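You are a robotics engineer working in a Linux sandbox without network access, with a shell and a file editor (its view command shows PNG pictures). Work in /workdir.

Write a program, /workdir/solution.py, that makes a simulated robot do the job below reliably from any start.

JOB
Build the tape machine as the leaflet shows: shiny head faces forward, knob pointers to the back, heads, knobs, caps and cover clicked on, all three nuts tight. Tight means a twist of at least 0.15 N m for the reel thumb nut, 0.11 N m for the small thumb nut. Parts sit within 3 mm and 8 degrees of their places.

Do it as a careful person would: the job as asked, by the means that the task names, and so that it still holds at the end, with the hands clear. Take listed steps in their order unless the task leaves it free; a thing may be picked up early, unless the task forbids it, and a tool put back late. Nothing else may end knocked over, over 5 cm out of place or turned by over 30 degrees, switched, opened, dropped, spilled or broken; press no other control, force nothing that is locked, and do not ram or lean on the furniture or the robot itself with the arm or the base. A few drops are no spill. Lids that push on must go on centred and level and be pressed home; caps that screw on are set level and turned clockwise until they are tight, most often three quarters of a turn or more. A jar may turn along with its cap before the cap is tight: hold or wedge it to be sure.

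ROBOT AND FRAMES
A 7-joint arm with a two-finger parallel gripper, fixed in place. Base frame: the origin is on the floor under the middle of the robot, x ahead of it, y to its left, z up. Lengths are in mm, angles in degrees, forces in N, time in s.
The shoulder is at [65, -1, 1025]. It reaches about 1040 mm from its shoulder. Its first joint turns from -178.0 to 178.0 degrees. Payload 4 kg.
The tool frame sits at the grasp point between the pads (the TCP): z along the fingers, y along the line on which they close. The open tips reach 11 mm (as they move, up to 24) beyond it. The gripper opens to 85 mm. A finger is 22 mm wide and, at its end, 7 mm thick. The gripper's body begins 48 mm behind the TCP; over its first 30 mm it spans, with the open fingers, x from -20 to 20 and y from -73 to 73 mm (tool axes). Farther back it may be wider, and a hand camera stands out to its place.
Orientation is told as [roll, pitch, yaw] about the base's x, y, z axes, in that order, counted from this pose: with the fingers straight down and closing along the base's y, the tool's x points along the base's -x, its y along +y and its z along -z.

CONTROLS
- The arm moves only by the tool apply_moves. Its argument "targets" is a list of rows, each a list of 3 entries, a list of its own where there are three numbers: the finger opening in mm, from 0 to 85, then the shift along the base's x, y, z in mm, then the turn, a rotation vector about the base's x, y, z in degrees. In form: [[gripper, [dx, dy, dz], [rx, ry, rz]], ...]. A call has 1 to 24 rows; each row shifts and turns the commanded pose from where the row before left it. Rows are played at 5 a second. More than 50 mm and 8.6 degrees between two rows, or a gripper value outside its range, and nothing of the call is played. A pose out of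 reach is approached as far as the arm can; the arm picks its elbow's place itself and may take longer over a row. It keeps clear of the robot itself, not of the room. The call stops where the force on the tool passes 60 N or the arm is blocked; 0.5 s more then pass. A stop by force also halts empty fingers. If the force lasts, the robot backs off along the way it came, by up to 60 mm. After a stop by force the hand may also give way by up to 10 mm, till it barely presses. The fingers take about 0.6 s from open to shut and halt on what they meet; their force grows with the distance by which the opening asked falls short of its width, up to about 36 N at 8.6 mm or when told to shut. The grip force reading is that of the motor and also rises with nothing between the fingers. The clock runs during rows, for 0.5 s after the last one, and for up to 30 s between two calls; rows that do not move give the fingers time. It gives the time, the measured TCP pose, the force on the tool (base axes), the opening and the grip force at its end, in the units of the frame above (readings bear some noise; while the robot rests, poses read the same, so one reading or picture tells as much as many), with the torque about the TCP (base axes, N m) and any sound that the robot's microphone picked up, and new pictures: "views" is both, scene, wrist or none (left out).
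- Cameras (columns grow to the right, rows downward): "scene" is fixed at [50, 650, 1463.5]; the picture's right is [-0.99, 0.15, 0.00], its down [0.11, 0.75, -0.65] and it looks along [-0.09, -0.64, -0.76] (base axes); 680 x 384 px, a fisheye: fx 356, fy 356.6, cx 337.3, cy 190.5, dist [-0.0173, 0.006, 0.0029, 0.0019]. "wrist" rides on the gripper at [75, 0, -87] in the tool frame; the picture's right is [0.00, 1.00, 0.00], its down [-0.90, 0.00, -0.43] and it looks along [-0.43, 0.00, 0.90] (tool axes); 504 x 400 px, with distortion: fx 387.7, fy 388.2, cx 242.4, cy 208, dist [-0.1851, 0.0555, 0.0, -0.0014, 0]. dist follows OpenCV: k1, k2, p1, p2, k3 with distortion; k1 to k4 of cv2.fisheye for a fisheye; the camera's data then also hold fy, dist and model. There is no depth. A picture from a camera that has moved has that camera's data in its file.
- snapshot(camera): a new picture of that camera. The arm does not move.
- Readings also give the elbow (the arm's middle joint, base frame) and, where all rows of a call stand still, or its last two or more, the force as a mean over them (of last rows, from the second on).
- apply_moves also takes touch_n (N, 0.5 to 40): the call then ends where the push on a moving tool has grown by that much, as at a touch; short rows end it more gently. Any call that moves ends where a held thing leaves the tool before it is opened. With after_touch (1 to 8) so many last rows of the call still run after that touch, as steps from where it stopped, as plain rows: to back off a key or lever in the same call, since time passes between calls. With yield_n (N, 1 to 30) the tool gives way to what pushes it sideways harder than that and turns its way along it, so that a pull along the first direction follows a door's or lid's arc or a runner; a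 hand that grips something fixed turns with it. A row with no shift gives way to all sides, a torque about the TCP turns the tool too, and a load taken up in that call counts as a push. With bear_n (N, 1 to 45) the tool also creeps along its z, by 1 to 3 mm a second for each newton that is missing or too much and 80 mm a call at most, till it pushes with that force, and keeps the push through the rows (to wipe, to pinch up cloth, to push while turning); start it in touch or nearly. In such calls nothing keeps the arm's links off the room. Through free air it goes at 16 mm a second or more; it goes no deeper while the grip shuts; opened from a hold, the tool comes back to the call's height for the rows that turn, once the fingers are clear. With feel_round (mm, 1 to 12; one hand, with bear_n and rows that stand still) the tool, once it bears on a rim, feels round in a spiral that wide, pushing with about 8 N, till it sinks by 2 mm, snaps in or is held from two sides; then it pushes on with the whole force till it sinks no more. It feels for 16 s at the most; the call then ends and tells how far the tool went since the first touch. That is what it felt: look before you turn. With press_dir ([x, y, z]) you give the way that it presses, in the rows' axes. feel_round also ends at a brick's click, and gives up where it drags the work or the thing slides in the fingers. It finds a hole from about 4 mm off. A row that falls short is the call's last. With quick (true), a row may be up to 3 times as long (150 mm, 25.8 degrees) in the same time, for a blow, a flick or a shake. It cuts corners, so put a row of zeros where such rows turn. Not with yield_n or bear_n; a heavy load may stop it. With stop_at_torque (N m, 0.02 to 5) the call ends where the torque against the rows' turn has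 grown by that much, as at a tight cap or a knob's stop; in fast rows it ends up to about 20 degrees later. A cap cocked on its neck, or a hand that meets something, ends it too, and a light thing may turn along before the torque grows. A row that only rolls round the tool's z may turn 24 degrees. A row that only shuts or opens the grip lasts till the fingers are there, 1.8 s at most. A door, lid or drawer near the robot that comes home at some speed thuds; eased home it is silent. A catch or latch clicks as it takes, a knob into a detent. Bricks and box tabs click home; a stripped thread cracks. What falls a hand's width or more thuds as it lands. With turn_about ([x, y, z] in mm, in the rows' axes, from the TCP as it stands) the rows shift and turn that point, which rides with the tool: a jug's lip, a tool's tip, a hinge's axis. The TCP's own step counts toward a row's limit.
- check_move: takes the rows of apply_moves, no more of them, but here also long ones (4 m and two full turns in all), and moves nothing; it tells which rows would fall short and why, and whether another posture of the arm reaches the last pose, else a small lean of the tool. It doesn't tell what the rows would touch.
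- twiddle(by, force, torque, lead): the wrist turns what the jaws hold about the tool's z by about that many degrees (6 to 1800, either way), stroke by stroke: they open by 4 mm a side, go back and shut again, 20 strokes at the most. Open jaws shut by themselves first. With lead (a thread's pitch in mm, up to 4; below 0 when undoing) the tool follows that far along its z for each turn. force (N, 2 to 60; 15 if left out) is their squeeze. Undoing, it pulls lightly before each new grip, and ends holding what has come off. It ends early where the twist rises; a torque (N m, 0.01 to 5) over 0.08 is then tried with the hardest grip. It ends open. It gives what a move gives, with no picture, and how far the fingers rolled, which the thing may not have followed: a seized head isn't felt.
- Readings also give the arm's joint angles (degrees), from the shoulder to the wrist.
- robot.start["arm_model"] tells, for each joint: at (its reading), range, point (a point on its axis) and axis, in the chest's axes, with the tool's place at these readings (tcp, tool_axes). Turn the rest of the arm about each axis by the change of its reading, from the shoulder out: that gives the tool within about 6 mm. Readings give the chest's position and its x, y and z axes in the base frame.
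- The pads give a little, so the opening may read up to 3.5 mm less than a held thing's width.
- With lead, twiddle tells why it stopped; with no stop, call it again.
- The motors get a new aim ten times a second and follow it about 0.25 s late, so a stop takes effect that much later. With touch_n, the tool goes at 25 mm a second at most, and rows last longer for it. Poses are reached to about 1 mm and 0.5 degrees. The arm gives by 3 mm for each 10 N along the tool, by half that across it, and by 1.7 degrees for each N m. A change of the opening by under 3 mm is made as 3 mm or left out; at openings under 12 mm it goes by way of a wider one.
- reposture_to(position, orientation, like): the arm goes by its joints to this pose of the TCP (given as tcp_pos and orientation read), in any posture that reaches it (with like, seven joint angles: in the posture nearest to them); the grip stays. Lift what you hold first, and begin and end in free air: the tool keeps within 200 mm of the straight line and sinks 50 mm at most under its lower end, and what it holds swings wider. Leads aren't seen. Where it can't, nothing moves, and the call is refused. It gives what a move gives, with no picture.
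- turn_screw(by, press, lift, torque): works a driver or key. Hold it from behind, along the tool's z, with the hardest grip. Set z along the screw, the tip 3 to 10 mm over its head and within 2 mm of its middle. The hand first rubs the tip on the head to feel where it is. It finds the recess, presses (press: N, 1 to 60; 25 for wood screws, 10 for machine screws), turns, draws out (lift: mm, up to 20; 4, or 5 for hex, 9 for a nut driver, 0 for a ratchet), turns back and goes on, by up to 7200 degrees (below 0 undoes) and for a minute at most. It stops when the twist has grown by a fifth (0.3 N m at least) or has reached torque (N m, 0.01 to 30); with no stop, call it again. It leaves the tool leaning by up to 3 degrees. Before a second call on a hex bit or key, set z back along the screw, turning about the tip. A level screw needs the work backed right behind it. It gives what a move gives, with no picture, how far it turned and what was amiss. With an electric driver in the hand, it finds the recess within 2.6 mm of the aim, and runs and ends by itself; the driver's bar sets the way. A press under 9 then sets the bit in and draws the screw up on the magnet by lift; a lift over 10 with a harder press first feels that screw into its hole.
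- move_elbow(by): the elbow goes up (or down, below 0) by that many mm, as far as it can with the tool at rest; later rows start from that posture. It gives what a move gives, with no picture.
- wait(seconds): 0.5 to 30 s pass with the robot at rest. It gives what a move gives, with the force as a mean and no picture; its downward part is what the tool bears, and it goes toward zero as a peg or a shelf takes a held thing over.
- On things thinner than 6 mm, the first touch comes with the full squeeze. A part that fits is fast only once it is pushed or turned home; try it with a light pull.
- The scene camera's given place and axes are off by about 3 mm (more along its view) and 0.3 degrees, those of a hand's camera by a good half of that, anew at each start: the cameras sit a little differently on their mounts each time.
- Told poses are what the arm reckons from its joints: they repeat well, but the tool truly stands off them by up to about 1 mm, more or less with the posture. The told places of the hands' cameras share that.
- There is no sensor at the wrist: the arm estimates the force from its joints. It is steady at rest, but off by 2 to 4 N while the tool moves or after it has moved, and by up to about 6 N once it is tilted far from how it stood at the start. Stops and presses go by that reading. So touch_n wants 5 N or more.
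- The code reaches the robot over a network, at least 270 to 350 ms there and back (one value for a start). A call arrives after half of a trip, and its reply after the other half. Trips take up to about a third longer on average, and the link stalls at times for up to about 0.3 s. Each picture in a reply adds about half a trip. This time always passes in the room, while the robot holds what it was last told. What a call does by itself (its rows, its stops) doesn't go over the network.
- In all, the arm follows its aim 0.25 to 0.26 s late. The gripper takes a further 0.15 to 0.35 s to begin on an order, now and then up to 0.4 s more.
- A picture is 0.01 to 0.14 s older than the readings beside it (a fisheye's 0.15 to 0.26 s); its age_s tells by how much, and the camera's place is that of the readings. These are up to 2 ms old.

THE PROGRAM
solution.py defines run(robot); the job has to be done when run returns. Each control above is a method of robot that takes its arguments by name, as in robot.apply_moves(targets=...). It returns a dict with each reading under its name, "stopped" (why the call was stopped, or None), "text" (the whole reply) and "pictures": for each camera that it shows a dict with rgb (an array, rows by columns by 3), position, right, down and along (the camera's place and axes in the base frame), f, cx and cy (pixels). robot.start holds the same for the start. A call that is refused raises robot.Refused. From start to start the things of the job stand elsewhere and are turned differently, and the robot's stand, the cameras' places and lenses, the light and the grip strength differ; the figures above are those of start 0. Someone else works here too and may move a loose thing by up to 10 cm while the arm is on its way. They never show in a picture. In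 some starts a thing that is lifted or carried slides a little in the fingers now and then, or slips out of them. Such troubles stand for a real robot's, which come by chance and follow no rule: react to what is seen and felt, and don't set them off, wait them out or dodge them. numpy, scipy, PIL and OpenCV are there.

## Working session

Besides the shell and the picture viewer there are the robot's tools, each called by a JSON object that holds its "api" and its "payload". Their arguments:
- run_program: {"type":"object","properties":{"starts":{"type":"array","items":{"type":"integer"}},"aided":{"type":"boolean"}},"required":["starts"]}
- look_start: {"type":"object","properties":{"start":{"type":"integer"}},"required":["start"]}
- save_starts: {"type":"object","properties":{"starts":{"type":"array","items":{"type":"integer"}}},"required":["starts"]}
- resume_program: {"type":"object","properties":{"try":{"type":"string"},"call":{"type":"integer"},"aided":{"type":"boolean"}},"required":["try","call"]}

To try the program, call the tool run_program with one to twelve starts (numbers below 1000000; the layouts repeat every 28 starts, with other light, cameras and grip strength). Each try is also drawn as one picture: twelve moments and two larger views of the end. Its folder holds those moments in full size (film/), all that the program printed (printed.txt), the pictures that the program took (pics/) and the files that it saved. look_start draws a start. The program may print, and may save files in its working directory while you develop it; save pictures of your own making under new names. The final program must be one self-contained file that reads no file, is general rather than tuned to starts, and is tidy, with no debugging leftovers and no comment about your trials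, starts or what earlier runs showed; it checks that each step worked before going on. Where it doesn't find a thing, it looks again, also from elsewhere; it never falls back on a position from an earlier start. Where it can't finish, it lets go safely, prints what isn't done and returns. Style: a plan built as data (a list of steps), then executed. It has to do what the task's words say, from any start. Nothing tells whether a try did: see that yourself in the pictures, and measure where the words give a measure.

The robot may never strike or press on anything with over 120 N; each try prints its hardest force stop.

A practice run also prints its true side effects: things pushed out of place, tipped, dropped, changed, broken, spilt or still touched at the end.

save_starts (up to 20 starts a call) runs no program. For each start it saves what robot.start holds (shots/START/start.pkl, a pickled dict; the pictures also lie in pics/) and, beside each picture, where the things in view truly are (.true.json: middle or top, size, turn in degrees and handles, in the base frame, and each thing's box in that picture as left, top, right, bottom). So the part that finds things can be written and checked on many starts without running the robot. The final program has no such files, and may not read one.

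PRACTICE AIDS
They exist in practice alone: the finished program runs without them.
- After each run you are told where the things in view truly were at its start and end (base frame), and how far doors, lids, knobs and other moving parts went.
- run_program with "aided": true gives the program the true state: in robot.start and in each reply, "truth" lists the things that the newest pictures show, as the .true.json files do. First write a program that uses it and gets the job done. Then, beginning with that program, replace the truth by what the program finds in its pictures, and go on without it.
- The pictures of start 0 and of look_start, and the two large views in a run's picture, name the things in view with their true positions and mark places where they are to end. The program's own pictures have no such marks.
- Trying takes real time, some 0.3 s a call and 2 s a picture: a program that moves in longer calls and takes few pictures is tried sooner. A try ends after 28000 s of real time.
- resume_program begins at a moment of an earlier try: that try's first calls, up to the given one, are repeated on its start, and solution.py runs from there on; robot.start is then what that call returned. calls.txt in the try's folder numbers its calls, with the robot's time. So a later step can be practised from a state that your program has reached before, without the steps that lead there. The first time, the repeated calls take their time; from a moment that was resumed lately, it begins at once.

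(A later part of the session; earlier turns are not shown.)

```bash
cd /workdir && cat src/60_bench.py src/70_scout.py
```

```text
# ---------------------------------------------------------------- what stands on the bench

LEAFLET_HALF, LEAFLET_DEPTH, LEAFLET_HEIGHT = 212.0, 193.0, 266.0
LEAFLET_LEAN = 135.0     # how far its top lies behind its foot, which is its frame's x axis
LEAFLET_FACE, LEAFLET_PROP = (
    np.array([(x, foot + (LEAFLET_LEAN - foot) * share, LEAFLET_HEIGHT * share)
              for x, share in grid(span(LEAFLET_HALF, 13.25), np.linspace(0, 1, 22))]) for foot in (0, LEAFLET_DEPTH))
LEAFLET_LOOK = Look(0, 5.0, (CREAM, patch(205, 0, 5, y=6)), patch(210, 5, 10, y=-15),
                    [(CREAM, grid([-203, -198, 198, 203], [5, 10])), (BARE, grid([-225, -220, 220, 225], [0, 10]))])

CHASSIS_TOP = np.vstack([rectangle(left, right, -half, half, 2, step=4.0)[:, :3]
                         for left, right, half in ((-162, -150, 112), (-150, 150, 110.5), (150, 162, 112))])
CHASSIS_POINTS = np.vstack(
    [CHASSIS_TOP - (0, 0, depth) for depth in (0, 17, 34, 52)]
    + [circle(radius, z, x=x, y=y, count=6)[:, :3] for x, y, radius, height in POSTS
       for z in np.arange(height, 0, -10)])
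BENCH_PLACES = grid(span(800, 10), span(800, 10), [BENCH_Z]).reshape(161, 161, 3)


def is_near(view, frame):
    """Whether a view is from close enough to tell like parts apart."""
    return length(view.eye - place_of(frame)) < 330


@dataclass(eq=False)
class Part:
    kind: Kind
    frame: np.ndarray
    score: float = 1.0
    close: bool = False      # whether it has been seen from close by
    certain: bool = False    # whether it has been told from its twin

    @property
    def centre(self):
        return carry(self.frame, self.kind.centre)

    def points(self):
        return carry(self.frame, self.kind.body)

    def covers(self, point, margin=0.0):
        local = np.abs(carry(inverse(self.frame), point)[:2])
        if self.kind.flats:
            return (local < np.array(self.kind.size[:2]) / 2 + margin).all()
        return length(local) < self.kind.radius + margin

    def contains(self, point):
        kind, (x, y, z) = self.kind, carry(inverse(self.frame), point)
        in_hub = kind.hub and np.hypot(x, y) < kind.hub[0] / 2
        return self.covers(point) and 0 < z < (kind.height if in_hub else kind.look.height)

    def overlaps(self, other):
        return any(a.covers(place_of(b.frame), 0.3 * b.kind.size[1]) for a, b in ((self, other), (other, self)))

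    def verify(self, view):
        """Whether a view from close by shows the part about where it should be; if so, its pose is put right."""
        kind = self.kind
        frame, edges = sharpen(view, kind, self.frame)
        plain = edges > 0.55 and gap(frame, self.frame) < 2      # then a sheen may hide its colour
        if not (plain or edges > 0.3 and resemblance(view, kind.look, frame, apart=False) > 0.1):
            return False
        self.frame, self.close = frame, True
        self.score = np.sqrt(resemblance(view, kind.look, frame)) * edges ** 2
        return True


def distinct(parts):
    kept = []
    for part in sorted(parts, key=lambda each: (each.certain, each.score * (1 + each.close)), reverse=True):
        if not any(part.overlaps(other) for other in kept):
            kept.append(part)
    return kept


def find_deck(views):
    """The deck's pose if the views show it, or None."""
    for frame, _ in scan(views, DECK_LOOK, DECK_Z, (380, 0), 600, np.arange(0, 360, 4.0), least=0.12)[:1]:
        view = max(views, key=lambda each: each.shows(carry(frame, DECK_OUTLINE[:, :3])).sum())
        frame, _ = view.search(DECK_OUTLINE, frame, 12, 1.5, span(4, 0.7))
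        frame = refine([view], DECK_OUTLINE, frame, (3, 3, 0, 1))
        if view.score(DECK_OUTLINE, frame) > 0.33:
            return frame
    return None


@dataclass
class Bench:
    deck: np.ndarray = None
    leaflet: np.ndarray = None
    bare: np.ndarray = None      # for each of BENCH_PLACES, whether the top was seen there
    loose: list = field(default_factory=list)
    built: list = field(default_factory=list)
    snags: list = field(default_factory=list)    # where the fingertips were in the grips that failed in this step

    def seat(self, step):
        return self.deck @ pose(*step.seat)

    def mounted(self):
        return [Part(step.kind, self.seat(step)) for step in self.built]

    def over_deck(self, points):
        return (np.abs((points - place_of(self.deck)) @ self.deck[:3, :2]) < (162, 110.5)).all(-1)

    def floor(self, points):
        return np.where(self.over_deck(points), DECK_Z, BENCH_Z)

    def hides(self, point, eye):
        """Whether the chassis stands between a point and a camera."""
        share = (DECK_Z + 5 - point[2]) / (eye[2] - point[2])
        return share > 0 and self.over_deck(point + share * (eye - point))

    def top_in(self, view):
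        """The view less the machine and the leaflet."""
        bodies = [carry(self.deck, grid(span(162, 9), span(112, 8), [2]))] + [part.points() for part in self.mounted()]
        return view.without(bodies + ([] if self.leaflet is None else [carry(self.leaflet, LEAFLET_FACE)]))

    def map_out(self, views):
        """Finds the leaflet and the bare top in the views of a survey."""
        self.leaflet = None
        tops = [self.top_in(view) for view in views]
        found = scan(tops, LEAFLET_LOOK, BENCH_Z, self.deck[:2, 3], 650, np.arange(0, 360, 2.0), least=0.45)
        self.leaflet = found[0][0] if found else None
        self.bare = np.uint8(paint_maps([self.top_in(view) for view in views], [BARE], BENCH_PLACES)[0] > 0.5)

    def strike(self, part):
        self.loose = [other for other in self.loose if other is not part]

    def weed(self, view):
        """Strikes off the loose parts that a view from close by does not show in their places."""
        top = self.top_in(view)
        self.loose = [part for part in self.loose
                      if not (is_near(view, part.frame) and top.shows(part.points()).all()) or part.verify(top)]

    def observe(self, view):
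        """Brings the list of loose parts up to what a view shows."""
        self.weed(view)
        top, kinds = self.top_in(view), dict.fromkeys(step.kind for step in PLAN if step not in self.built)
        found = [Part(kind, frame, score, is_near(view, frame))
                 for kind in kinds for frame, score in spot(top, kind) if not self.over_deck(place_of(frame))]
        self.loose = distinct(self.loose + found)

    def candidates(self, kind):
        """The loose parts that may be of a kind, the likeliest first."""
        parts = [part for part in self.loose
                 if part.kind is kind or (part.kind is TWINS.get(kind) and not part.certain)]
        return sorted(parts, key=lambda part: (part.kind is kind, part.certain, part.score), reverse=True)

    def suspects(self, views, kind, last, reach):
        """Where views show a kind's colours within reach of its last place, the likeliest place first."""
        tops, lift = [self.top_in(view) for view in views], min(kind.height, kind.size[1]) / 2 + 2
        found = [(place, score) for place, score in blotches(tops, kind, BENCH_Z + lift, last, reach)
                 if not self.over_deck(place) and self.bears(place[None]) and abs(bearing(place)) < 120]
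        found += [(place, score) for rise in (0, 12, 24, 36)
                  for place, score in blotches(views, kind, DECK_Z + lift + rise, last, reach) if self.over_deck(place)]
        peaks = []
        for place, score in sorted(found, key=lambda each: -each[1]):
            if all(length(place[:2] - other[:2]) > 6 + kind.radius for other, _ in peaks):
                peaks.append((place, score))
        return [place for place, _ in sorted(peaks, key=lambda each: -each[1] / (120 + length(each[0] - last)))]

    def surface(self, things):
        """For each of BENCH_PLACES, whether it is bare or under a thing of less than some width."""
        return cv2.morphologyEx(self.bare, cv2.MORPH_CLOSE, np.ones((things // 10, things // 10)))

    def bears(self, points, things=130):
        """Whether there is bench under all of some points."""
        return sample(self.surface(things), (points[:, 1::-1] - BENCH_PLACES[0, 0, :2]) / 10).all()

    def free_spots(self, radius):
        """Places on the bare top, within easy reach, where nothing lies within a radius."""
        cells = int(radius / 10) + 1
        reach = cv2.getStructuringElement(cv2.MORPH_ELLIPSE, (2 * cells + 1,) * 2)
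        places = BENCH_PLACES[cv2.erode(self.surface(30), reach) > 0]
        out = length(places[:, :2] - SHOULDER[:2])
        places = places[(out > 340) & (out < 660) & (places[:, 0] > SHOULDER[0]) & ~self.over_deck(places)]
        return places[KDTree(Room(self).points[:, :2]).query(places[:, :2])[0] > radius]


def corners_of(boxes):
    return np.where(grid(*[(0, 1)] * 3)[:, None], boxes[:, 1], boxes[:, 0]).reshape(-1, 3)


class Room:
    """What the hand has to keep clear of: all that stands on the bench, but for one part."""

    def __init__(self, bench, but=None):
        self.floor = bench.floor
        clouds = [part.points() for part in bench.loose + bench.mounted() if part is not but]
        if bench.leaflet is not None:
            clouds += [carry(bench.leaflet, LEAFLET_FACE), carry(bench.leaflet, LEAFLET_PROP)]
        self.points = np.vstack(clouds + bench.snags + [carry(bench.deck, CHASSIS_POINTS)])

    def headroom(self, hand, boxes):
        """How high some boxes in the hand's frame are over the bench or the deck."""
        corners = carry(hand, corners_of(boxes))
        return (corners[:, 2] - self.floor(corners)).min()

    def clearance(self, hand, opening, load=None):
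        """The least distance of the hand and its load from anything; below 0 where they collide."""
        boxes = [BODY_BOXES, finger_boxes(opening)]
        if load:
            boxes.append([(load.points().min(0), load.points().max(0))])
        boxes = np.vstack(boxes)
        headroom = min(30.0, self.headroom(hand, BODY_BOXES) - 8)
        points = carry(inverse(hand), self.points[length(self.points[:, :2] - hand[:2, 3]) < 380])
        points = points[(np.abs(points[:, :2]) < 130).all(1) & (points[:, 2] > -75)]
        if not len(points):
            return headroom
        beyond = np.maximum(boxes[:, None, 0] - points, points - boxes[:, None, 1])
        distances = length(np.maximum(beyond, 0)) + np.minimum(beyond.max(-1), 0)
        return min(headroom, (distances.min(1) - 4.0 * (np.arange(len(boxes)) < len(BODY_BOXES))).min())

    def unease(self, hand, opening, margin=1.5):
        """How ill it suits the arm to come down into a pose; infinite if it cannot with some margin all round."""
        twist, lean = abs(twist_of(hand) - 180), tilt_of(hand)
        if not (twist <= 160 and reachable(hand) and reachable(raised(hand, 60))
                and (lean < 20 or wrist_allows(hand)) and self.headroom(hand, finger_boxes(opening)) > 0.5):
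            return np.inf
        room = 10.0
        for distance, width in ((0, opening), (12, opening), (30, opening), (60, opening), (0, max(0, opening - PLAY))):
            room = min(room, self.clearance(backed(hand, distance), width))
            if room < margin:
                return np.inf
        return max(0, twist - 60) / 25 + lean / 8 - room


# ---------------------------------------------------------------- getting about and looking

SURVEY_HEIGHT, TRAVEL_HEIGHT = 1075.0, 895.0
# The ways across the bench: their height, and how far in they swing.
WAYS = ((TRAVEL_HEIGHT, None), (TRAVEL_HEIGHT + 40, None), (TRAVEL_HEIGHT, 420.0), (SURVEY_HEIGHT + 20, None))
# A survey's stations: how far out they look, their bearing from the machine's, and the hand's twist and pitch.
SURVEY = ([(390, angle, 20, 12) for angle in (-51, -17, 17, 51)]
          + [(690, angle, 180, 33) for angle in (52, 26, 0, -26, -52)])
# The views that the camera is calibrated with: twist, pitch, distance and the point on the deck.
DECK_VIEWS = ((120, 0, 260, (-50, -30)), (50, 0, 300, (0, -20)), (90, 15, 240, (40, -40)),
              (180, -10, 280, (0, -20)), (250, 0, 200, (10, -60)), (310, 0, 300, (0, -20)))
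UPRIGHT = 7.0    # a part that seems to lean less than this is taken to stand


class Scout:
    """Takes the hand about the bench and keeps track of what stands on it."""

    def __init__(self, robot):
        self.arm = Arm(robot)
        self.bench = Bench()
        self.tone = None
        self.chance = np.random.default_rng(0)    # so that no search is made twice from the same places
        self.mirages = []                         # where the fingers found nothing of what seemed to lie there

    def way_to(self, goal):
        """The clearest route to a pose, and its clearance."""
        arm = self.arm
        if arm.contorted():
            arm.unfold(SURVEY_HEIGHT + 25)
        room, ways = Room(self.bench), []
        for height, inner in WAYS:
            route = arm.route(goal, height, inner)
            ways.append((route, min(room.clearance(hand, arm.opening, arm.load) for hand in route)))
            if ways[-1][1] > 12:
                break
        route, clearance = max(ways, key=lambda way: way[1])
        return self.kept_low(route, room) if arm.load else route, clearance

    def kept_low(self, route, room):
        """A route that rises no sooner than it has to, so that the load has not far to fall."""
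        arm = self.arm

        def free(hand):
            return (reachable(hand) and self.bench.bears(carry(hand, circle(45, 0)[:, :3]), 70)
                    and room.clearance(hand, arm.opening, arm.load) > 12)

        low = list(takewhile(free, (raised(hand, min(0, arm.hand[2, 3] - hand[2, 3])) for hand in route)))
        return [hand for hand in low if not np.allclose(hand, arm.hand, atol=0.05)] + route[max(len(low) - 1, 0):]

    def go(self, goal, look=False, route=None):
        if route is None:
            route, clearance = self.way_to(goal)
            if clearance < 0:
                raise Trouble("there is no clear way")
        self.arm.move(*route, look=look)
        hand = self.arm.hand
        if self.arm.reply["stopped"] or length(place_of(hand) - place_of(goal)) > 20:
            raise Trouble("the arm did not get where it was going")

    def back_off(self):
        """Draws the hand up out of what stands round it."""
        hand = self.arm.hand
        if hand[2, 3] < TRAVEL_HEIGHT:
            self.arm.move(backed(hand, min(40, TRAVEL_HEIGHT - hand[2, 3])), step=10)
            self.arm.move(eased(raised(self.arm.hand, max(0, TRAVEL_HEIGHT - self.arm.hand[2, 3]))))

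    def view(self):
        view = self.arm.view()
        view = view.without([carry(view.hand, self.arm.load.points())] if self.arm.load else [])
        return view.balance(bench_tone([view]) if self.tone is None else self.tone)

    def look(self, goal, route=None):
        self.go(goal, True, route)
        return self.view()

    def look_from_any(self, goals):
        """A view from the first of some poses that there is a clear way to, as a list; empty if there is none."""
        for goal in filter(reachable, goals):
            route, clearance = self.way_to(goal)
            if clearance > 10:
                return [self.look(goal, route)]
        return []

    def look_down(self, radius, angle, twist, pitch):
        """A view from high above a place on the bench."""
        goal = aimed(around(radius, np.clip(angle, -95, 95), BENCH_Z), 455, twist, pitch)
        self.arm.move(*self.arm.route(goal, SURVEY_HEIGHT), look=True)
        return self.view()

    def look_over(self, point, distance):
        """Looks at a point from above, and notes the parts that show."""
        for view in self.look_from_any(aimed(point, distance, twist, 12) for twist in (180, 120, 240)):
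            self.bench.observe(view)

    def look_round(self, point, distance, pitch):
        """Views of a point from all the sides that the hand can get to."""
        twists = np.array([65, 140, 220, 295]) + self.chance.uniform(-20, 20)
        return [view for twist in (twists if twist_of(self.arm.hand) < 180 else twists[::-1])
                for view in self.look_from_any(aimed(point, distance + more, twist, pitch) for more in (0, 50, 110))]

    def survey(self, scatter=0.0):
        """Views of the whole bench."""
        further, aside = scatter * self.chance.uniform(-1, 1, 2) * (60, 13)
        middle = bearing(place_of(self.bench.deck)) + aside
        return [self.look_down(radius + further, middle + angle, *turn) for radius, angle, *turn in SURVEY]

    def find_machine(self):
        """Looks round, from the nearest side on, till the deck shows."""
        here, views = bearing(place_of(self.arm.hand)), []
        angles = sorted(span(60, 30), key=lambda angle: abs(angle - 0.7 * here))
        for radius, twist, pitch in ((470, 20, 3), (640, 180, 30)):
            for angle in angles:
                views.append(self.look_down(radius, angle, twist, pitch))
                deck = find_deck(views[-3:])
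                if deck is not None:
                    self.bench.deck = deck
                    return
        raise DeadEnd("the chassis is nowhere to be seen")

    def calibrate(self, wide_views):
        bench = self.bench
        edges = carry(bench.deck, DECK_OUTLINE[:, :3])
        views = [max(wide_views, key=lambda view: view.shows(edges).sum())]
        for twist, pitch, distance, point in DECK_VIEWS:
            views += self.look_from_any([aimed(carry(bench.deck, (*point, 0)), distance, twist, pitch)])
        bench.deck = calibrate(views, bench.deck, self.arm.lens)
        if np.median([view.score(DECK_OUTLINE, bench.deck) for view in views]) < 0.35:
            raise Trouble("the deck's edges do not fit the pictures")

    def take_stock(self):
        """Finds the machine, the leaflet and the parts, and calibrates the hand camera."""
        self.arm.opening = 85.0
        self.arm.unfold(SURVEY_HEIGHT + 25)
        self.find_machine()
        views = self.survey()
        self.tone = bench_tone(views)
        views = [view.balance(self.tone) for view in views]
        self.bench.map_out(views)
        self.calibrate(views)
        self.bench.map_out(views)
        for view in views:
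            self.bench.observe(view)

    def sight_deck(self):
        """The deck's pose as the camera has it from here, which also takes out the arm's own error."""
        view = self.view().without(part.points() for part in self.bench.mounted())
        deck = refine([view], DECK_OUTLINE, self.bench.deck, (1, 1, 0, 0.2))
        shown = DECK_OUTLINE[view.shows(carry(deck, DECK_OUTLINE[:, :3]))]
        self.note('deck', place_of(deck) - place_of(self.bench.deck), len(shown), view.score(shown, deck))
        if len(shown) > 25 and view.score(shown, deck) < 0.25:
            self.find_machine()
            raise Trouble("the chassis is not where it was")
        return deck

    def seek(self, kind, last):
        """The likeliest part of a kind, or the one at the place of the last; looks ever wider if there is none."""
        bench = self.bench

        def searches():
            yield
            self.arm.opening = 85.0
            for part in sorted(bench.loose, key=lambda part: abs(part.kind.radius - kind.radius)):
                part.certain = False
                if part in bench.loose and not part.close and abs(part.kind.radius - kind.radius) < 3:
                    yield self.look_over(place_of(part.frame), 230)
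            for _ in range(2):
                yield [bench.observe(view) for view in self.survey(1.0)]

        for _ in searches():
            parts = bench.candidates(kind)
            if parts:
                part = next((part for part in parts if last and part.overlaps(last)), parts[0])
                part.kind = kind
                return part
        self.arm.left_at = last.centre if last else place_of(bench.deck)
        raise DeadEnd(f"no {kind.name} is to be seen standing on the bench")

    def make_out(self, views, kind, place, effort):
        """A part that lies any way up near a place, as the nearest views have it; it scores 0 if none is there."""
        bench = self.bench
        views = sorted((view for view in views if view.shows(place[None])[0] and not bench.hides(place, view.eye)),
                       key=lambda view: length(view.eye - place))[:4]
        if not views:
            return Part(kind, pose(*place), 0.0)
        part = Part(kind, *lying(views, kind, place, bench.floor(place), effort))
        part.score -= 0.25 * sum(length(part.centre - mirage) < 10 for mirage in self.mirages)
        part.score *= not any(other.contains(part.centre) for other in bench.loose + bench.mounted())
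        return part

    def trace(self, kind):
        """Finds a part that has left the fingers, however it lies: round where it was left, then ever wider."""
        arm, bench = self.arm, self.bench
        last = np.array([*arm.left_at[:2], bench.floor(arm.left_at)])
        arm.opening = 85.0

        def examined():
            for search, reach in ((lambda: self.look_round(last, 290, 5), 220),
                                  (lambda: self.look_round(place_of(bench.deck), 340, 12), 500),
                                  (lambda: self.survey(1.0), 900)):
                views = search()
                for view in views:
                    bench.weed(view)
                guesses = [self.make_out(views, kind, place, 0.4)
                           for place in bench.suspects(views, kind, last, reach)[:12]]
                guesses = [guess for guess in distinct(guesses)[:3] if guess.score > 0.15]
                self.note('guesses', [(guess.centre.round().tolist(), round(guess.score, 2)) for guess in guesses])
                for guess in guesses:
                    if guess.score > guesses[0].score - 0.4:
                        yield self.make_out(self.look_round(guess.centre, 160 + kind.radius, -8), kind, guess.centre, 2)

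        best = Part(kind, pose(), 0.0)
        for part in examined():
            self.note('examined', part.centre, tilt_of(part.frame), part.score)
            best = max(best, part, key=lambda each: each.score)
            if best.score > 0.9:
                break
        if best.score < 0.4:
            arm.left_at = None
            raise DeadEnd(f"the {kind.name} is nowhere to be seen")
        if kind.either_way and tilt_of(best.frame) > 90:
            best.frame = best.frame @ pose(z=kind.height, roll=180)
        if tilt_of(best.frame) < UPRIGHT:
            best.frame = upright(best.frame @ pose(*kind.centre)) @ pose(*-kind.centre)
        bench.observe(self.view().without([best.points()]))
        bench.loose = [part for part in bench.loose if not part.overlaps(best) or part.kind.radius > kind.radius + 8]
        arm.left_at = best.centre
        return best
```

```bash
cd /workdir && cat src/75_grips.py src/80_handle.py
```

```text
# ---------------------------------------------------------------- ways to hold a part

@dataclass
class Grip:
    hand: np.ndarray     # the hand's pose in the part's frame
    width: float
    skew: float = 0.0    # how far the closing fingers turn the part
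    risk: float = 0.0    # how unsure a hold it gives
    margin: float = 1.5  # how much room the hand has to have round it

    @property
    def opening(self):
        return self.width * (1 + 0.8 * abs(np.sin(np.radians(self.skew)))) + PLAY

    def on(self, part):
        return part.frame @ pose(y=part.kind.middle, yaw=self.skew) @ pose(y=-part.kind.middle) @ self.hand


@cache
def standing_grips(kind):
    """Three lists of grips on a part that stands: straight from above, leaned, and any that will do."""
    def grips(step, leans, rolls=(0,), skews=(0,), shifts=(0,)):
        return [Grip(pose(x=shift) @ kind.hold(turn, lean, roll), kind.width(turn), skew, abs(skew) / 12)
                for turn in kind.flats or range(0, 360, step)
                for lean, roll, skew, shift in grid(leans, rolls, skews, shifts)]

    leans = span(48, 6)
    odd = {"shifts": span(56, 28)} if kind.symmetry == 180 else {"skews": span(24, 12)} if kind.flats else {}
    rolls = [roll for roll in span(12, 6) if not roll or (kind.width() + 11) * abs(roll) / 57 < kind.wall - 5]
    return grips(10, [0]), grips(15, leans), grips(30, leans, rolls, **odd)


def tipped_grips(part, floor):
    """The grips on a part that has tipped: across its axis or by its ends, with the hand leaned any way."""
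    kind, up = part.kind, part.frame[2, :3]
    across = np.degrees(np.arctan2(up[1], up[0])) + np.array([0, 20, -20, 180, 200, 160])
    turns = kind.flats or (across if abs(up[2]) < 0.97 else range(0, 360, 20))
    lines = [(pose(yaw=turn)[:3, 1], kind.width(turn)) for turn in turns]
    lines += [(np.array([0, 0, way]), kind.height) for way in (-1, 1)]
    grips = []
    for line, width in lines:
        if abs(line @ up) > 0.6:
            continue
        back = up - (up @ line) * line
        back /= length(back)
        aim = np.eye(4)
        aim[:3, :3] = np.c_[np.cross(line, back), line, back]
        aim[:3, 3] = kind.centre + (0, 0, 0.22 * kind.height * (1 - abs(line[2])) * (1 if up[2] > -0.5 else -1))
        for lean in span(60, 10):
            for depth in (9, 6, 4, 2.5):
                hand = aim @ pose(pitch=lean) @ pose(-7 * np.sin(np.radians(lean)), 0, tip_depth(width) - depth)
                if carry(part.frame @ hand, corners_of(finger_boxes(width)))[:, 2].min() > floor + 1.5:
                    grips.append(Grip(hand, width))
                    break
    return grips


def rough_grips(part, heading):
    """The grips that get hold of a part anyhow, with any spot of the pads: they do to lift it out of a tight place."""
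    to_part = inverse(part.frame)
    for yaw, roll in grid(heading + np.arange(0, 360, 10), (0, -10, 10)):
        aim = pose(*part.centre, yaw, roll=roll)
        _, y, z = carry(inverse(aim), part.points()).T
        width, high = np.ptp(y), 0.6 * z.max()
        if width < 70:
            rises = (0, high) if np.ptp(y[z > high]) > width - 1.5 else (0,)
            for rise, lean, off in grid(rises, (0, -6, 6, -13, 13, -22, 22, -35, 35), span(8, 4)):
                hand = aim @ pose(z=rise, pitch=lean) @ pose(off, 0, tip_depth(width) - 2.5)
                yield Grip(to_part @ hand, width, risk=width / 2 + rise + off ** 2 / 10, margin=0.5)


def unrest(kind, tilt):
    """How ill a part ends that is let go at a tilt: below 90 it stands up, and it is better lying than upside down."""
    tipping = np.degrees(np.arctan2(kind.size[0], kind.height))
    tilt = min(tilt, 180 - tilt) if kind.either_way else tilt
    return tilt if tilt < tipping - (22 if tipping < 65 else 3) else 90 + abs(tilt - 90)


def ways_to_rest(kind, held):
    """The hand's tilts at which it may set down a part that it holds so, each with its unrest, the best first."""
    more = 20 * kind.is_long     # stood on its end, it keeps the hand well off the bench
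    tilts = [pose(pitch=lean) for lean in np.arange(-40 - more, 66 + more, 5)]
    if tilt_of(held) < 50:
        tilt = inverse(held)
        tilts.insert(0, inverse(upright(tilt)) @ tilt)
    return sorted(((unrest(kind, tilt_of(tilt @ held)), tilt) for tilt in tilts), key=lambda way: way[0])


# ---------------------------------------------------------------- taking up and setting down

class Handler(Scout):
    """Gets a part into the fingers, whatever the way it lies."""

    @property
    def grip(self):
        return Grip(inverse(self.arm.load.frame), self.arm.width)

    def seating(self, step, grip, room):
        """Of the turns in which a part fits its seat, the easiest for a grip: its unease, and that turn."""
        seat = self.bench.seat(step)
        return min((room.unease(seat @ pose(yaw=turn) @ grip.hand, grip.opening), turn)
                   for turn in range(0, 360, step.kind.symmetry or 10))

    def choose_grip(self, part, step):
        """The best grip on a part, and whether that grip will also do to mount it."""
        bench, kind, room = self.bench, part.kind, Room(self.bench, part)

        def taking(grip):
            hand = grip.on(part)
            return (room.unease(hand, grip.opening, grip.margin) + grip.risk
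                    + 4 * bench.hides(place_of(part.frame), carry(hand, CAMERA))
                    + abs(wrap(yaw_of(hand) - yaw_of(self.arm.hand))) / 300)

        def mounting(grip):
            return taking(grip) + (self.seating(step, grip, room)[0] if kind.symmetry else 0)

        def righting(grip):
            cost = taking(grip)
            return cost if cost == np.inf else cost + ways_to_rest(kind, inverse(grip.hand))[0][0] / 3

        straight, *others = standing_grips(kind)
        if tilt_of(part.frame) < UPRIGHT:
            choices = [(straight, mounting)] + [(grips, taking) for grips in (straight, *others)]
        elif kind.hub:
            choices = [(straight + others[0], righting)]
        else:
            choices = [(tipped_grips(part, bench.floor(part.centre)), righting)]
        for grips, cost in choices + [(rough_grips(part, yaw_of(bench.deck)), taking)]:
            least, grip = min(((cost(grip), grip) for grip in grips), key=lambda each: each[0], default=(np.inf, None))
            if least < np.inf:
                return grip, cost is mounting
        bench.snags.clear()
        bench.strike(part)
        self.arm.left_at = part.centre
        raise DeadEnd(f"there is no room to grip the {kind.name}")

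    def bar(self, hand):
        """Keeps the fingers from where they would be in a grip that has failed, so that the next try differs."""
        width = self.arm.opening
        self.bench.snags.append(carry(hand, grid([0], [-width / 2 - 4, width / 2 + 4], [2 - tip_depth(width)])))

    def lower(self, hand):
        """Lowers the open fingers round a part."""
        arm = self.arm
        arm.move(backed(hand, 45))
        arm.move(backed(hand, 3), step=10, touch_n=10)
        if arm.reply["stopped"]:
            self.bar(hand)
            raise Trouble("something is in the way of the fingers")
        arm.move(hand, look=True)

    def close_on(self, part, grip):
        arm = self.arm
        arm.settle(grip.on(part), 0.8)
        arm.set_fingers(0, look=True)
        self.note('closed', arm.width, grip.width)
        self.bench.strike(part)
        if not -4 < arm.width - grip.width < 3:
            if arm.width < grip.width / 2:
                self.mirages.append(part.centre)
            arm.left_at = part.centre
            arm.set_fingers(grip.opening)
            raise Trouble(f"the fingers did not close on the {part.kind.name}")
        # The fingers centre the part between them and square it, if it has flats.
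        held = inverse(grip.hand)
        held[[0, 2], 3] = (inverse(arm.hand) @ part.frame)[[0, 2], 3]
        arm.load, arm.left_at = replace(part, frame=held, score=0.0), None

    def lift(self):
        arm = self.arm
        arm.clicked = False
        arm.move(raised(arm.hand, 60 if self.bench.over_deck(place_of(arm.carried)) else 36), step=13)
        if arm.reply["stopped"]:
            self.let_go()
            raise Trouble("the part is stuck")

    def let_go(self):
        self.arm.unload()
        self.arm.set_fingers(self.arm.width + PLAY)

    def check_load(self, fresh=False):
        """Measures in a picture how the load sits in the fingers; unless it is fresh, it must not have shifted."""
        arm, load = self.arm, self.arm.load
        view = arm.view() if not fresh else self.bench.top_in(arm.view())
        frame, edges = gauge(view, load.kind, arm.carried)
        shift, turn = gap(frame, arm.carried), load.kind.misturn(frame, arm.carried)
        self.note('gauge', place_of(inverse(arm.hand) @ frame) - place_of(load.frame), turn, edges)
        if edges > max(0.2, 0.5 * load.score) and shift < (3 if fresh else 1.5) and turn < (25 if fresh else 6):
            load.frame, load.score = inverse(arm.hand) @ frame, edges
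        elif not fresh:
            raise Trouble(f"the {load.kind.name} has shifted in the fingers")

    def take(self, part, grip, high):
        """Grips a part that stands on the bench and was seen in a view from high over it."""
        kind = part.kind
        self.lower(grip.on(part))
        low = self.bench.top_in(self.view())
        if low.shows(part.points()).mean() > 0.4:
            if kind in TWINS and not part.certain:
                (part.kind, part.frame), part.certain = which_twin(high, low, part.frame), True
            frame, edges = refit([low], part.kind, part.frame)
            self.note('low', part.kind.name, place_of(frame) - place_of(part.frame), edges)
            if edges < 0.12:
                part.certain = False
                raise Trouble(f"the {kind.name} is no longer there")
            part.frame = frame
        if part.kind is not kind:
            raise Trouble(f"it is not the {kind.name}")
        self.close_on(part, grip)

    def resting_place(self, step):
        """A pose of the hand that sets its load on a free spot, best so that it can go straight on to its seat."""
        bench, load, grip, room = self.bench, self.arm.load, self.grip, Room(self.bench)
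        kind, here = load.kind, place_of(self.arm.carried)
        fitting = [each for each in standing_grips(kind)[0]
                   if not kind.symmetry or self.seating(step, each, room)[0] < np.inf]
        spots = [sorted(bench.free_spots(kind.radius + margin), key=lambda spot: length(spot - here))[:600:15]
                 for margin in (55, 35, 20)]
        for ill, tilt in ways_to_rest(kind, load.frame):
            # A part that stays lying is laid crosswise, so that it can be gripped from either end.
            twists = sorted(span(150, 30) + 180, key=lambda twist: abs(twist - twist_of(self.arm.hand)) / 360
                            + (ill >= 90) * abs((pose(yaw=twist) @ tilt @ load.frame)[0, 2]))
            lowest = min(carry(tilt, load.points())[:, 2].min(),
                         carry(tilt, corners_of(finger_boxes(grip.width)))[:, 2].min() - 1)
            offset = pose(*-carry(tilt, load.centre)[:2], -lowest) @ tilt
            for hand in (pose(*spot, bearing(spot) + twist) @ offset for spot in sum(spots, []) for twist in twists):
                frame = hand @ load.frame
                handy = (room.unease(frame @ each.hand, each.opening) < 0 for each in fitting)
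                if room.unease(hand, grip.opening) < tilt_of(tilt) / 20 and (tilt_of(frame) > 2 or any(handy)):
                    return hand
        raise Trouble("there is no free spot on the bench")

    def put_down(self, step, sure=True):
        """Sets the load on the bench; unless it is sure how it sits in the fingers, it has to be traced again."""
        arm, bench, load = self.arm, self.bench, self.arm.load
        hand = self.resting_place(step)
        self.note('put down', place_of(hand), twist_of(hand), tilt_of(hand), tilt_of(hand @ load.frame))
        bench.observe(self.look(raised(hand, 55)))
        if Room(bench).clearance(hand, self.grip.opening, load) < 1.5:
            raise Trouble("the spot is no longer free")
        arm.move(raised(hand, 18))
        arm.touch_down(raised(hand, -4))
        frame, early = hand @ load.frame, arm.hand[2, 3] - hand[2, 3]
        self.let_go()
        if sure and tilt_of(frame) < 2 and frame[2, 3] < BENCH_Z + 2 and early < 10:
            bench.loose.append(replace(load, frame=upright(frame), score=1.0))
            arm.left_at = None
        topples = load.kind.is_long and tilt_of(frame) > 20     # it falls against the hand, which has to give way
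        arm.move(arm.hand @ pose(z=120) if topples else raised(arm.hand, 45), step=15 if topples else 48)

    def fetch(self, step):
        """Takes up a part for a step; one that stands awkwardly is first moved to a better place."""
        bench, arm = self.bench, self.arm
        part, looks = None, 0
        for _ in range(14):
            part = self.seek(step.kind, part)
            grip, straight = self.choose_grip(part, step)
            hand, arm.opening = grip.on(part), grip.opening
            hover = raised(hand, 50 + part.kind.radius)
            if (not looks or length(place_of(hover) - place_of(arm.hand)) > 25
                    or length(turn_between(hover, arm.hand)) > 25):
                view, looks = self.look(hover), looks + 1
                there = part.verify(bench.top_in(view)) or part.close and bench.hides(place_of(part.frame), view.eye)
                self.note('hover', part.kind.name, place_of(part.frame), there, part.score, straight, tilt_of(hand))
                if not there:
                    bench.strike(part)
                    self.bar(hand)
                    self.look_over(place_of(part.frame), 310)
                    looks = 0
                    continue
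                if looks < 4:     # after that, the choice only wavers between grips that are as good as each other
                    bench.observe(view)
                    continue
            self.take(part, grip, view)
            if straight and (part.certain or part.kind not in TWINS):
                self.check_load(fresh=True)
                return self.lift()
            self.lift()
            self.put_down(step)
            if arm.left_at is not None:
                raise Trouble(f"the {step.kind.name} may not stand where it was set down")
            looks = 0
        raise DeadEnd(f"the {step.kind.name} could not be taken up")
```

```bash
cd /workdir && cat src/85_build.py; sed -n '/^PINCH_ROLLER/,$p' src/20_kit.py; cat tools/mont.py mk.sh
```

```text
# ---------------------------------------------------------------- building

PATIENCE = 16    # for the troubles of one step


class Builder(Handler):
    def __init__(self, robot):
        super().__init__(robot)
        self.regripped = False    # whether the part has had a second go on its post since it was brought

    def is_on_post(self, part, step):
        seat, kind = self.bench.seat(step), step.kind
        return (tilt_of(part.frame) < UPRIGHT and gap(part.frame, seat) < 2.5
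                and part.frame[2, 3] - seat[2, 3] < kind.catch and kind.misturn(part.frame, seat) < 4)

    def retrieve(self, step):
        """Gets a part that has left the fingers to stand on the bench, or grips it on its post; True for that."""
        arm, bench = self.arm, self.bench
        part = self.trace(step.kind)
        if tilt_of(part.frame) < UPRIGHT and part.frame[2, 3] < BENCH_Z + 2.5:
            bench.loose.append(Part(step.kind, raised(part.frame, BENCH_Z - part.frame[2, 3]), close=True))
            arm.left_at = None
            return False
        grip, _ = self.choose_grip(part, step)
        hand, arm.opening = grip.on(part), grip.opening
        self.note('rescue', grip.risk, twist_of(hand), tilt_of(hand), self.is_on_post(part, step))
        self.go(backed(hand, 60))
        self.lower(hand)
        self.close_on(part, grip)
        if self.is_on_post(part, step) and not self.regripped:
            self.regripped = True
            return True
        self.lift()
        self.put_down(step)
        if arm.left_at is not None:
            raise Trouble(f"the {step.kind.name} does not stand on the bench")
        return False

    def bring(self, step):
        """Carries the load over its seat; gives the seat as it is seen from there."""
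        self.regripped = False
        _, turn = self.seating(step, self.grip, Room(self.bench))
        seat = pose(*step.seat, turn)
        self.go(upright(raised(self.bench.deck @ seat @ self.grip.hand, step.rise + 40)), look=True)
        self.check_load()
        return self.sight_deck() @ seat

    def insert(self, step, seat):
        """Lowers the load on to its post, feeling for the hole where it catches."""
        arm, catch = self.arm, step.kind.catch

        def is_on(height):
            self.note('at', place_of(inverse(pose(*place_of(seat), yaw_of(arm.hand))) @ arm.carried), tilt_of(arm.hand))
            return (arm.clicked or arm.carried[2, 3] - seat[2, 3] < height) and gap(arm.carried, seat) < 4

        for again in range(2):
            hand = upright(seat @ self.grip.hand)
            hand = pose(*(place_of(seat) - place_of(hand @ arm.load.frame))) @ hand
            arm.move(raised(hand, step.rise + 15))
            arm.move(raised(hand, step.rise + 5), step=4)
            for _ in range(3):
                arm.touch_down(raised(hand, -4), step=2.5)
                arm.bear(10)
                if is_on(catch - 1):
                    return
                arm.bear(12, feel_round=3)
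                if is_on(catch):
                    return
                if gap(arm.carried, seat) > 3:
                    break
                hand = pose(*arm.hand[:2, 3], hand[2, 3], yaw_of(hand))
            arm.move(upright(raised(arm.hand, seat[2, 3] + step.rise + 20 - arm.carried[2, 3])), step=10, look=True)
            self.check_load()
        raise Trouble(f"the {step.kind.name} does not go on")

    def press(self, kind, seat, forces):
        """Presses on a part with shut fingertips, ever harder till it clicks; tells whether it then is home."""
        arm = self.arm
        hand = pose(*carry(seat, (0, 0, kind.height)), yaw_of(arm.hand)) @ pose(z=tip_depth(0))
        arm.move(pose(*arm.hand[:2, 3], hand[2, 3] + 26, yaw_of(hand)))
        arm.set_fingers(0)
        arm.move(raised(hand, 26), raised(hand, 12))
        arm.touch_down(raised(hand, -4))
        self.note('touch', arm.hand[2, 3] - hand[2, 3])
        if arm.reply["stopped"] and arm.hand[2, 3] - hand[2, 3] < kind.catch:
            for force in forces:
                if not arm.clicked:
                    arm.push(force)
            arm.push(6)
        height = arm.hand[2, 3] - hand[2, 3]
        self.note('press', height, arm.clicked)
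        arm.move(raised(arm.hand, 24))
        return abs(height) < 2.5

    def click_on(self, step, seat):
        arm, kind = self.arm, step.kind
        if kind.has_pointer and not (arm.clicked or self.regripped):
            self.check_load()
            arm.move(arm.carried @ pose(yaw=yaw_of(seat) - yaw_of(arm.carried)) @ self.grip.hand, rest=1)
        for force in (16,) if kind.has_pointer else (16, 24):    # a knob turns as the fingers slide on it
            if not arm.clicked:
                arm.push(force)
        self.note('in grip', arm.clicked, place_of(inverse(seat) @ arm.carried))
        arm.push(2)
        self.let_go()
        if not (self.press(kind, seat, (24, 34, 45)) and arm.clicked):
            raise Trouble(f"the {kind.name} does not click home")

    def screw_on(self, step, seat):
        arm, kind = self.arm, step.kind
        arm.bear(4)
        arm.unload()
        arm.opening = kind.width() + PLAY
        for _ in range(5):
            arm.call("twiddle", by=1800, lead=1.0, torque=1.4 * kind.torque, force=20)
            if arm.reply["stopped"]:
                break
        tight = "twist" in str(arm.reply["stopped"])
        if not (self.press(kind, seat, ()) and tight):
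            raise Trouble(f"the {kind.name} is not tight")

    def slide_on(self, step, seat):
        self.arm.bear(2, 6)
        self.let_go()

    def inspect(self, step, seat):
        arm, kind = self.arm, step.kind
        arm.opening = max(arm.opening, min(85.0, kind.size[1] + PLAY))
        arm.move(pose(*seat[:2, 3], seat[2, 3] + step.rise + kind.height + 50, yaw_of(arm.hand)), look=True)
        frame, edges = sharpen(self.view(), kind, seat)
        self.note('result', place_of(inverse(seat) @ frame), kind.misturn(frame, seat), edges)
        if edges < 0.3 or gap(frame, seat) > 2.5 or kind.misturn(frame, seat) > 5:
            raise Trouble(f"the {kind.name} does not sit right")

    def mount(self, step):
        """Does a step from wherever an earlier attempt at it has left off."""
        if self.arm.load:
            self.put_down(step, sure=False)
        if self.arm.left_at is not None and self.retrieve(step):
            seat = self.sight_deck() @ pose(*step.seat, yaw_of(inverse(self.bench.deck) @ self.arm.carried))
        else:
            self.fetch(step)
            seat = self.bring(step)
            self.insert(step, seat)
        {"loose": self.slide_on, "click": self.click_on, "screw": self.screw_on}[step.kind.fit](step, seat)
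        self.inspect(step, seat)
        self.arm.left_at = None
        self.bench.built.append(step)
        self.bench.snags.clear()

    def persist(self, action, *arguments):
        """Tries something till it works; when patience runs out, the last trouble is passed on."""
        spent = 0
        while True:
            try:
                if spent:
                    self.back_off()
                return action(*arguments)
            except Trouble as trouble:
                self.note('TROUBLE', trouble)
                spent += trouble.weight
                if spent >= PATIENCE:
                    raise

    def withdraw(self, step):
        """Sets down what the hand may still hold, and raises it clear of the work."""
        arm = self.arm
        self.back_off()
        if arm.load:
            with suppress(Trouble):
                self.put_down(step)
        if arm.load:
            arm.touch_down(raised(arm.hand, BENCH_Z - 5 - arm.carried[2, 3]), step=4)
            self.let_go()
        self.back_off()
        arm.move(eased(raised(arm.hand, 60)))


def run(robot):
    builder = Builder(robot)
    step = PLAN[0]
    try:
        builder.persist(builder.take_stock)
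        for step in PLAN:
            builder.note(step)
            builder.persist(builder.mount, step)
        print("The tape machine is built.")
    except Trouble as trouble:
        print(f"Stopped: {trouble}.")
        print("Not done:", "; ".join(str(each) for each in PLAN if each not in builder.bench.built))
    with suppress(Trouble):
        builder.persist(builder.withdraw, step)
PINCH_ROLLER = Kind(
    "rubber pinch roller", 1, (28, 28, 18),
    Look(18, 1.5, (BLACK, rings(9.5, 12)), rings(18), [(DULL_BRASS, rings(5.5))]),
    np.vstack([circle(13.8, 17.7), circle(6.5, 18.3, LIGHTER, count=24), circle(4.3, 18.3, DARKER, count=20)]),
    circle(13.8, 0),
    solid(disc(14), (0, 18), [BLACK] * 3, disc(10.5, 10), *([circle(6.5, z, LIGHTER, count=12)] for z in (18, 0)),
          [(DULL_BRASS, spots(disc(5.5, 8), z, up), 1) for z, up in ((18, 1), (0, -1))]),
    "loose", either_way=True)
SMALL_NUT = ring("small thumb nut", 1, 22.2, 13, STEEL, torque=0.11)
CAP = Kind(
    "roller cap", 2, (18, 18, 12), Look(12, 1.5, (BLUE, rings(3, 6)), rings(13)), circle(7.9, 12), circle(9, 0),
    solid(disc(9), (0, 12), [BLUE] * 3, disc(6, 10), [], [bore(3, 0)],
          [(BLUE, spots(disc(1, 4), 12, 1), 1), hole(0, -1)]),
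    "click", 4.5)
COVER = Kind(
    "head cover", 1, (142, 28, 10), Look(10, 3.0, (CREAM, border(68, 10)), border(78, 21)),
    np.vstack([rectangle(-71, 71, -14, 14, 10, LIGHTER, 4.0)]
              + [circle(3.3, 10, DARKER, x, count=16) for x in (-62, 62)]),
    rectangle(-71, 71, -14, 14, 0, step=4.0),
    solid(np.array([(71.0, -14), (71, 14), (-71, 14), (-71, -14)]), (0, 10), [CREAM] * 3, grid(span(63, 14), (-9, 9)),
          [bore(3.3, 10, -62), bore(3.3, 10, 62), rectangle(-53, 53, -3.4, 3.4, 10, step=6.0)],
          [bore(3.3, 0, -62), bore(3.3, 0, 62)]),
    "click", 4.5, 180, (0, 180))
PLATTER = Kind(
    "reel platter", 2, (56, 56, 10), Look(10, 2.0, (BLACK, rings(10, 17, 23)), rings(33)),
    np.vstack([circle(26.3, 9.6, DARKER, count=48), circle(4.2, 9.6, count=16)]), circle(27.6, 0),
    solid(disc(28, 28), (0, 9), [BLACK, STEEL, STEEL], np.vstack([disc(12, 6), disc(22, 12)]),
          [circle(4.2, 10, count=12), circle(26.2, 10, DARKER, count=28)], [bore(4.2, 0)]),
    "loose")
FULL_REEL = reel("full reel", DEEP_RED)
EMPTY_REEL = reel("empty reel", STEEL)
REEL_NUT = ring("reel thumb nut", 2, 26.4, 15, BRASS, torque=0.15)
TWINS = {GUIDE_ROLLER: SMALL_NUT, SMALL_NUT: GUIDE_ROLLER}     # these differ in little but their height


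@dataclass(eq=False)
class Step:
    panel: int       # the number of its picture in the leaflet
    kind: Kind
    seat: tuple      # where the part's foot ends, in the deck's frame
    entry: float     # the height of the tip of the post that it goes on

    @property
    def rise(self):
        return self.entry - self.seat[2]

    def __str__(self):
        side = "" if self.kind.count == 1 else "left " if self.seat[0] < 0 else "right "
        return f"step {self.panel}, {side}{self.kind.name}"


PLAN = [
    Step(2, ERASE_HEAD, (-34, -51, 0), 8.5),
    Step(2, RECORD_HEAD, (0, -51, 0), 8.5),
    Step(2, PLAY_HEAD, (34, -51, 0), 8.5),
    Step(3, SPEED_KNOB, (-118, -88, 1.5), 12.5),
    Step(3, LEVEL_KNOB, (-70, -88, 1.5), 12.5),
    Step(4, GUIDE_ROLLER, (-118, -35, 2), 29),
    Step(4, GUIDE_ROLLER, (118, -35, 2), 29),
    Step(4, PINCH_ROLLER, (94, -81, 2), 30),
    Step(5, SMALL_NUT, (94, -81, 20), 30),
    Step(5, CAP, (-118, -35, 21), 29),
    Step(5, CAP, (118, -35, 21), 29),
    Step(6, COVER, (0, -52, 24), 32),
    Step(7, PLATTER, (-75, 45, 2), 46),
    Step(7, PLATTER, (75, 45, 2), 46),
    Step(8, FULL_REEL, (-75, 45, 12), 46),
    Step(8, EMPTY_REEL, (75, 45, 12), 46),
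    Step(9, REEL_NUT, (-75, 45, 36), 46),
    Step(9, REEL_NUT, (75, 45, 36), 46),
]

# What stands on the bare deck: x, y, radius and height.
POSTS = [(-75, 45, 4, 46), (75, 45, 4, 46), (-118, -35, 3, 29), (118, -35, 3, 29), (94, -81, 4, 30),
         (94, -61, 3, 22), (-62, -52, 5, 32), (62, -52, 5, 32), (-118, -88, 3, 12.5), (-70, -88, 3, 12.5),
         (-34, -52, 4, 8.5), (0, -52, 4, 8.5), (34, -52, 4, 8.5)]
WASHERS = [(-75, 45, 7.9), (75, 45, 7.9), (-118, -35, 6.9), (118, -35, 6.9), (94, -81, 6.9)]
DECK_OUTLINE = np.vstack(
    [rectangle(-149.2, 149.2, -109.6, 109.6, 0, LIGHTER, 10.0),
     rectangle(-72.1, 72.1, -68.1, -35.9, 0, DARKER, 5.0),
     rectangle(-21.1, 37.1, -101.1, -78.9, 0, LIGHTER, 3.0)]
    + [circle(radius, 1.7, YELLOWER, x, y, 16) for x, y, radius in WASHERS])
DECK_LOOK = Look(0, 5.0, (SLATE, np.vstack([border(140, 100), border(100, 60)])), border(178, 128),
                 [(WOOD, grid([-156, 156], span(100, 10))), (DIAL, patch(24, 6, 6, 8, -90))])


import pickle,numpy as np,cv2,sys
def mont(ims,cols):
    h=max(i.shape[0] for i in ims); w=max(i.shape[1] for i in ims)
    rows=(len(ims)+cols-1)//cols
    M=np.zeros((rows*h,cols*w,3),np.uint8)
    for k,i in enumerate(ims):
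        M[(k//cols)*h:(k//cols)*h+i.shape[0],(k%cols)*w:(k%cols)*w+i.shape[1]]=i
    return M
if __name__=='__main__':
    out=sys.argv[1]; cols=int(sys.argv[2]); sc=float(sys.argv[3])
    ims=[]
    for f in sys.argv[4:]:
        i=cv2.imread(f); i=cv2.resize(i,None,fx=sc,fy=sc,interpolation=cv2.INTER_AREA if sc<1 else cv2.INTER_CUBIC)
        cv2.putText(i,'/'.join(f.split('/')[-3::2])[-28:],(3,12),0,0.4,(0,255,255),1)
        ims.append(i)
    cv2.imwrite(out,mont(ims,cols))
#!/bin/bash
# ./mk.sh [dev files...] : src + dev files -> solution.py ; without dev files the notes are stripped (final)
cd /workdir
if [ $# -eq 0 ]; then cat src/*.py | grep -v '\.note(' > solution.py; else cat src/*.py "$@" > solution.py; fi
python3 -m py_compile solution.py
python3 /workdir/tools/chk.py | grep -v 'self note'
```

```bash
cd /workdir && P=runs/036_start7033/pics; python3 tools/mont.py v/a.png 4 0.8 $P/{236,238,240,253,254,257,258,263,264,266,267,268,269,270,271,276}_wrist.png; python3 tools/mont.py v/b.png 4 0.8 $P/{277,279,286,287,289,290,291,292,293,294,295,297,298,299,300,301}_wrist.png; cat $P/257_wrist.json | head -c 600
```

```text
{"position": [416.5, -405.8, 855.3], "right": [-0.0078, -1.0, -0.0007], "down": [-0.9025, 0.0068, 0.4308], "along": [-0.4308, 0.0041, -0.9025], "f": 387.7, "cx": 242.4, "cy": 208.0, "fy": 388.2, "dist": [-0.1851, 0.0555, 0.0, -0.0014, 0], "model": "radial", "age_s": 0.02}
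```

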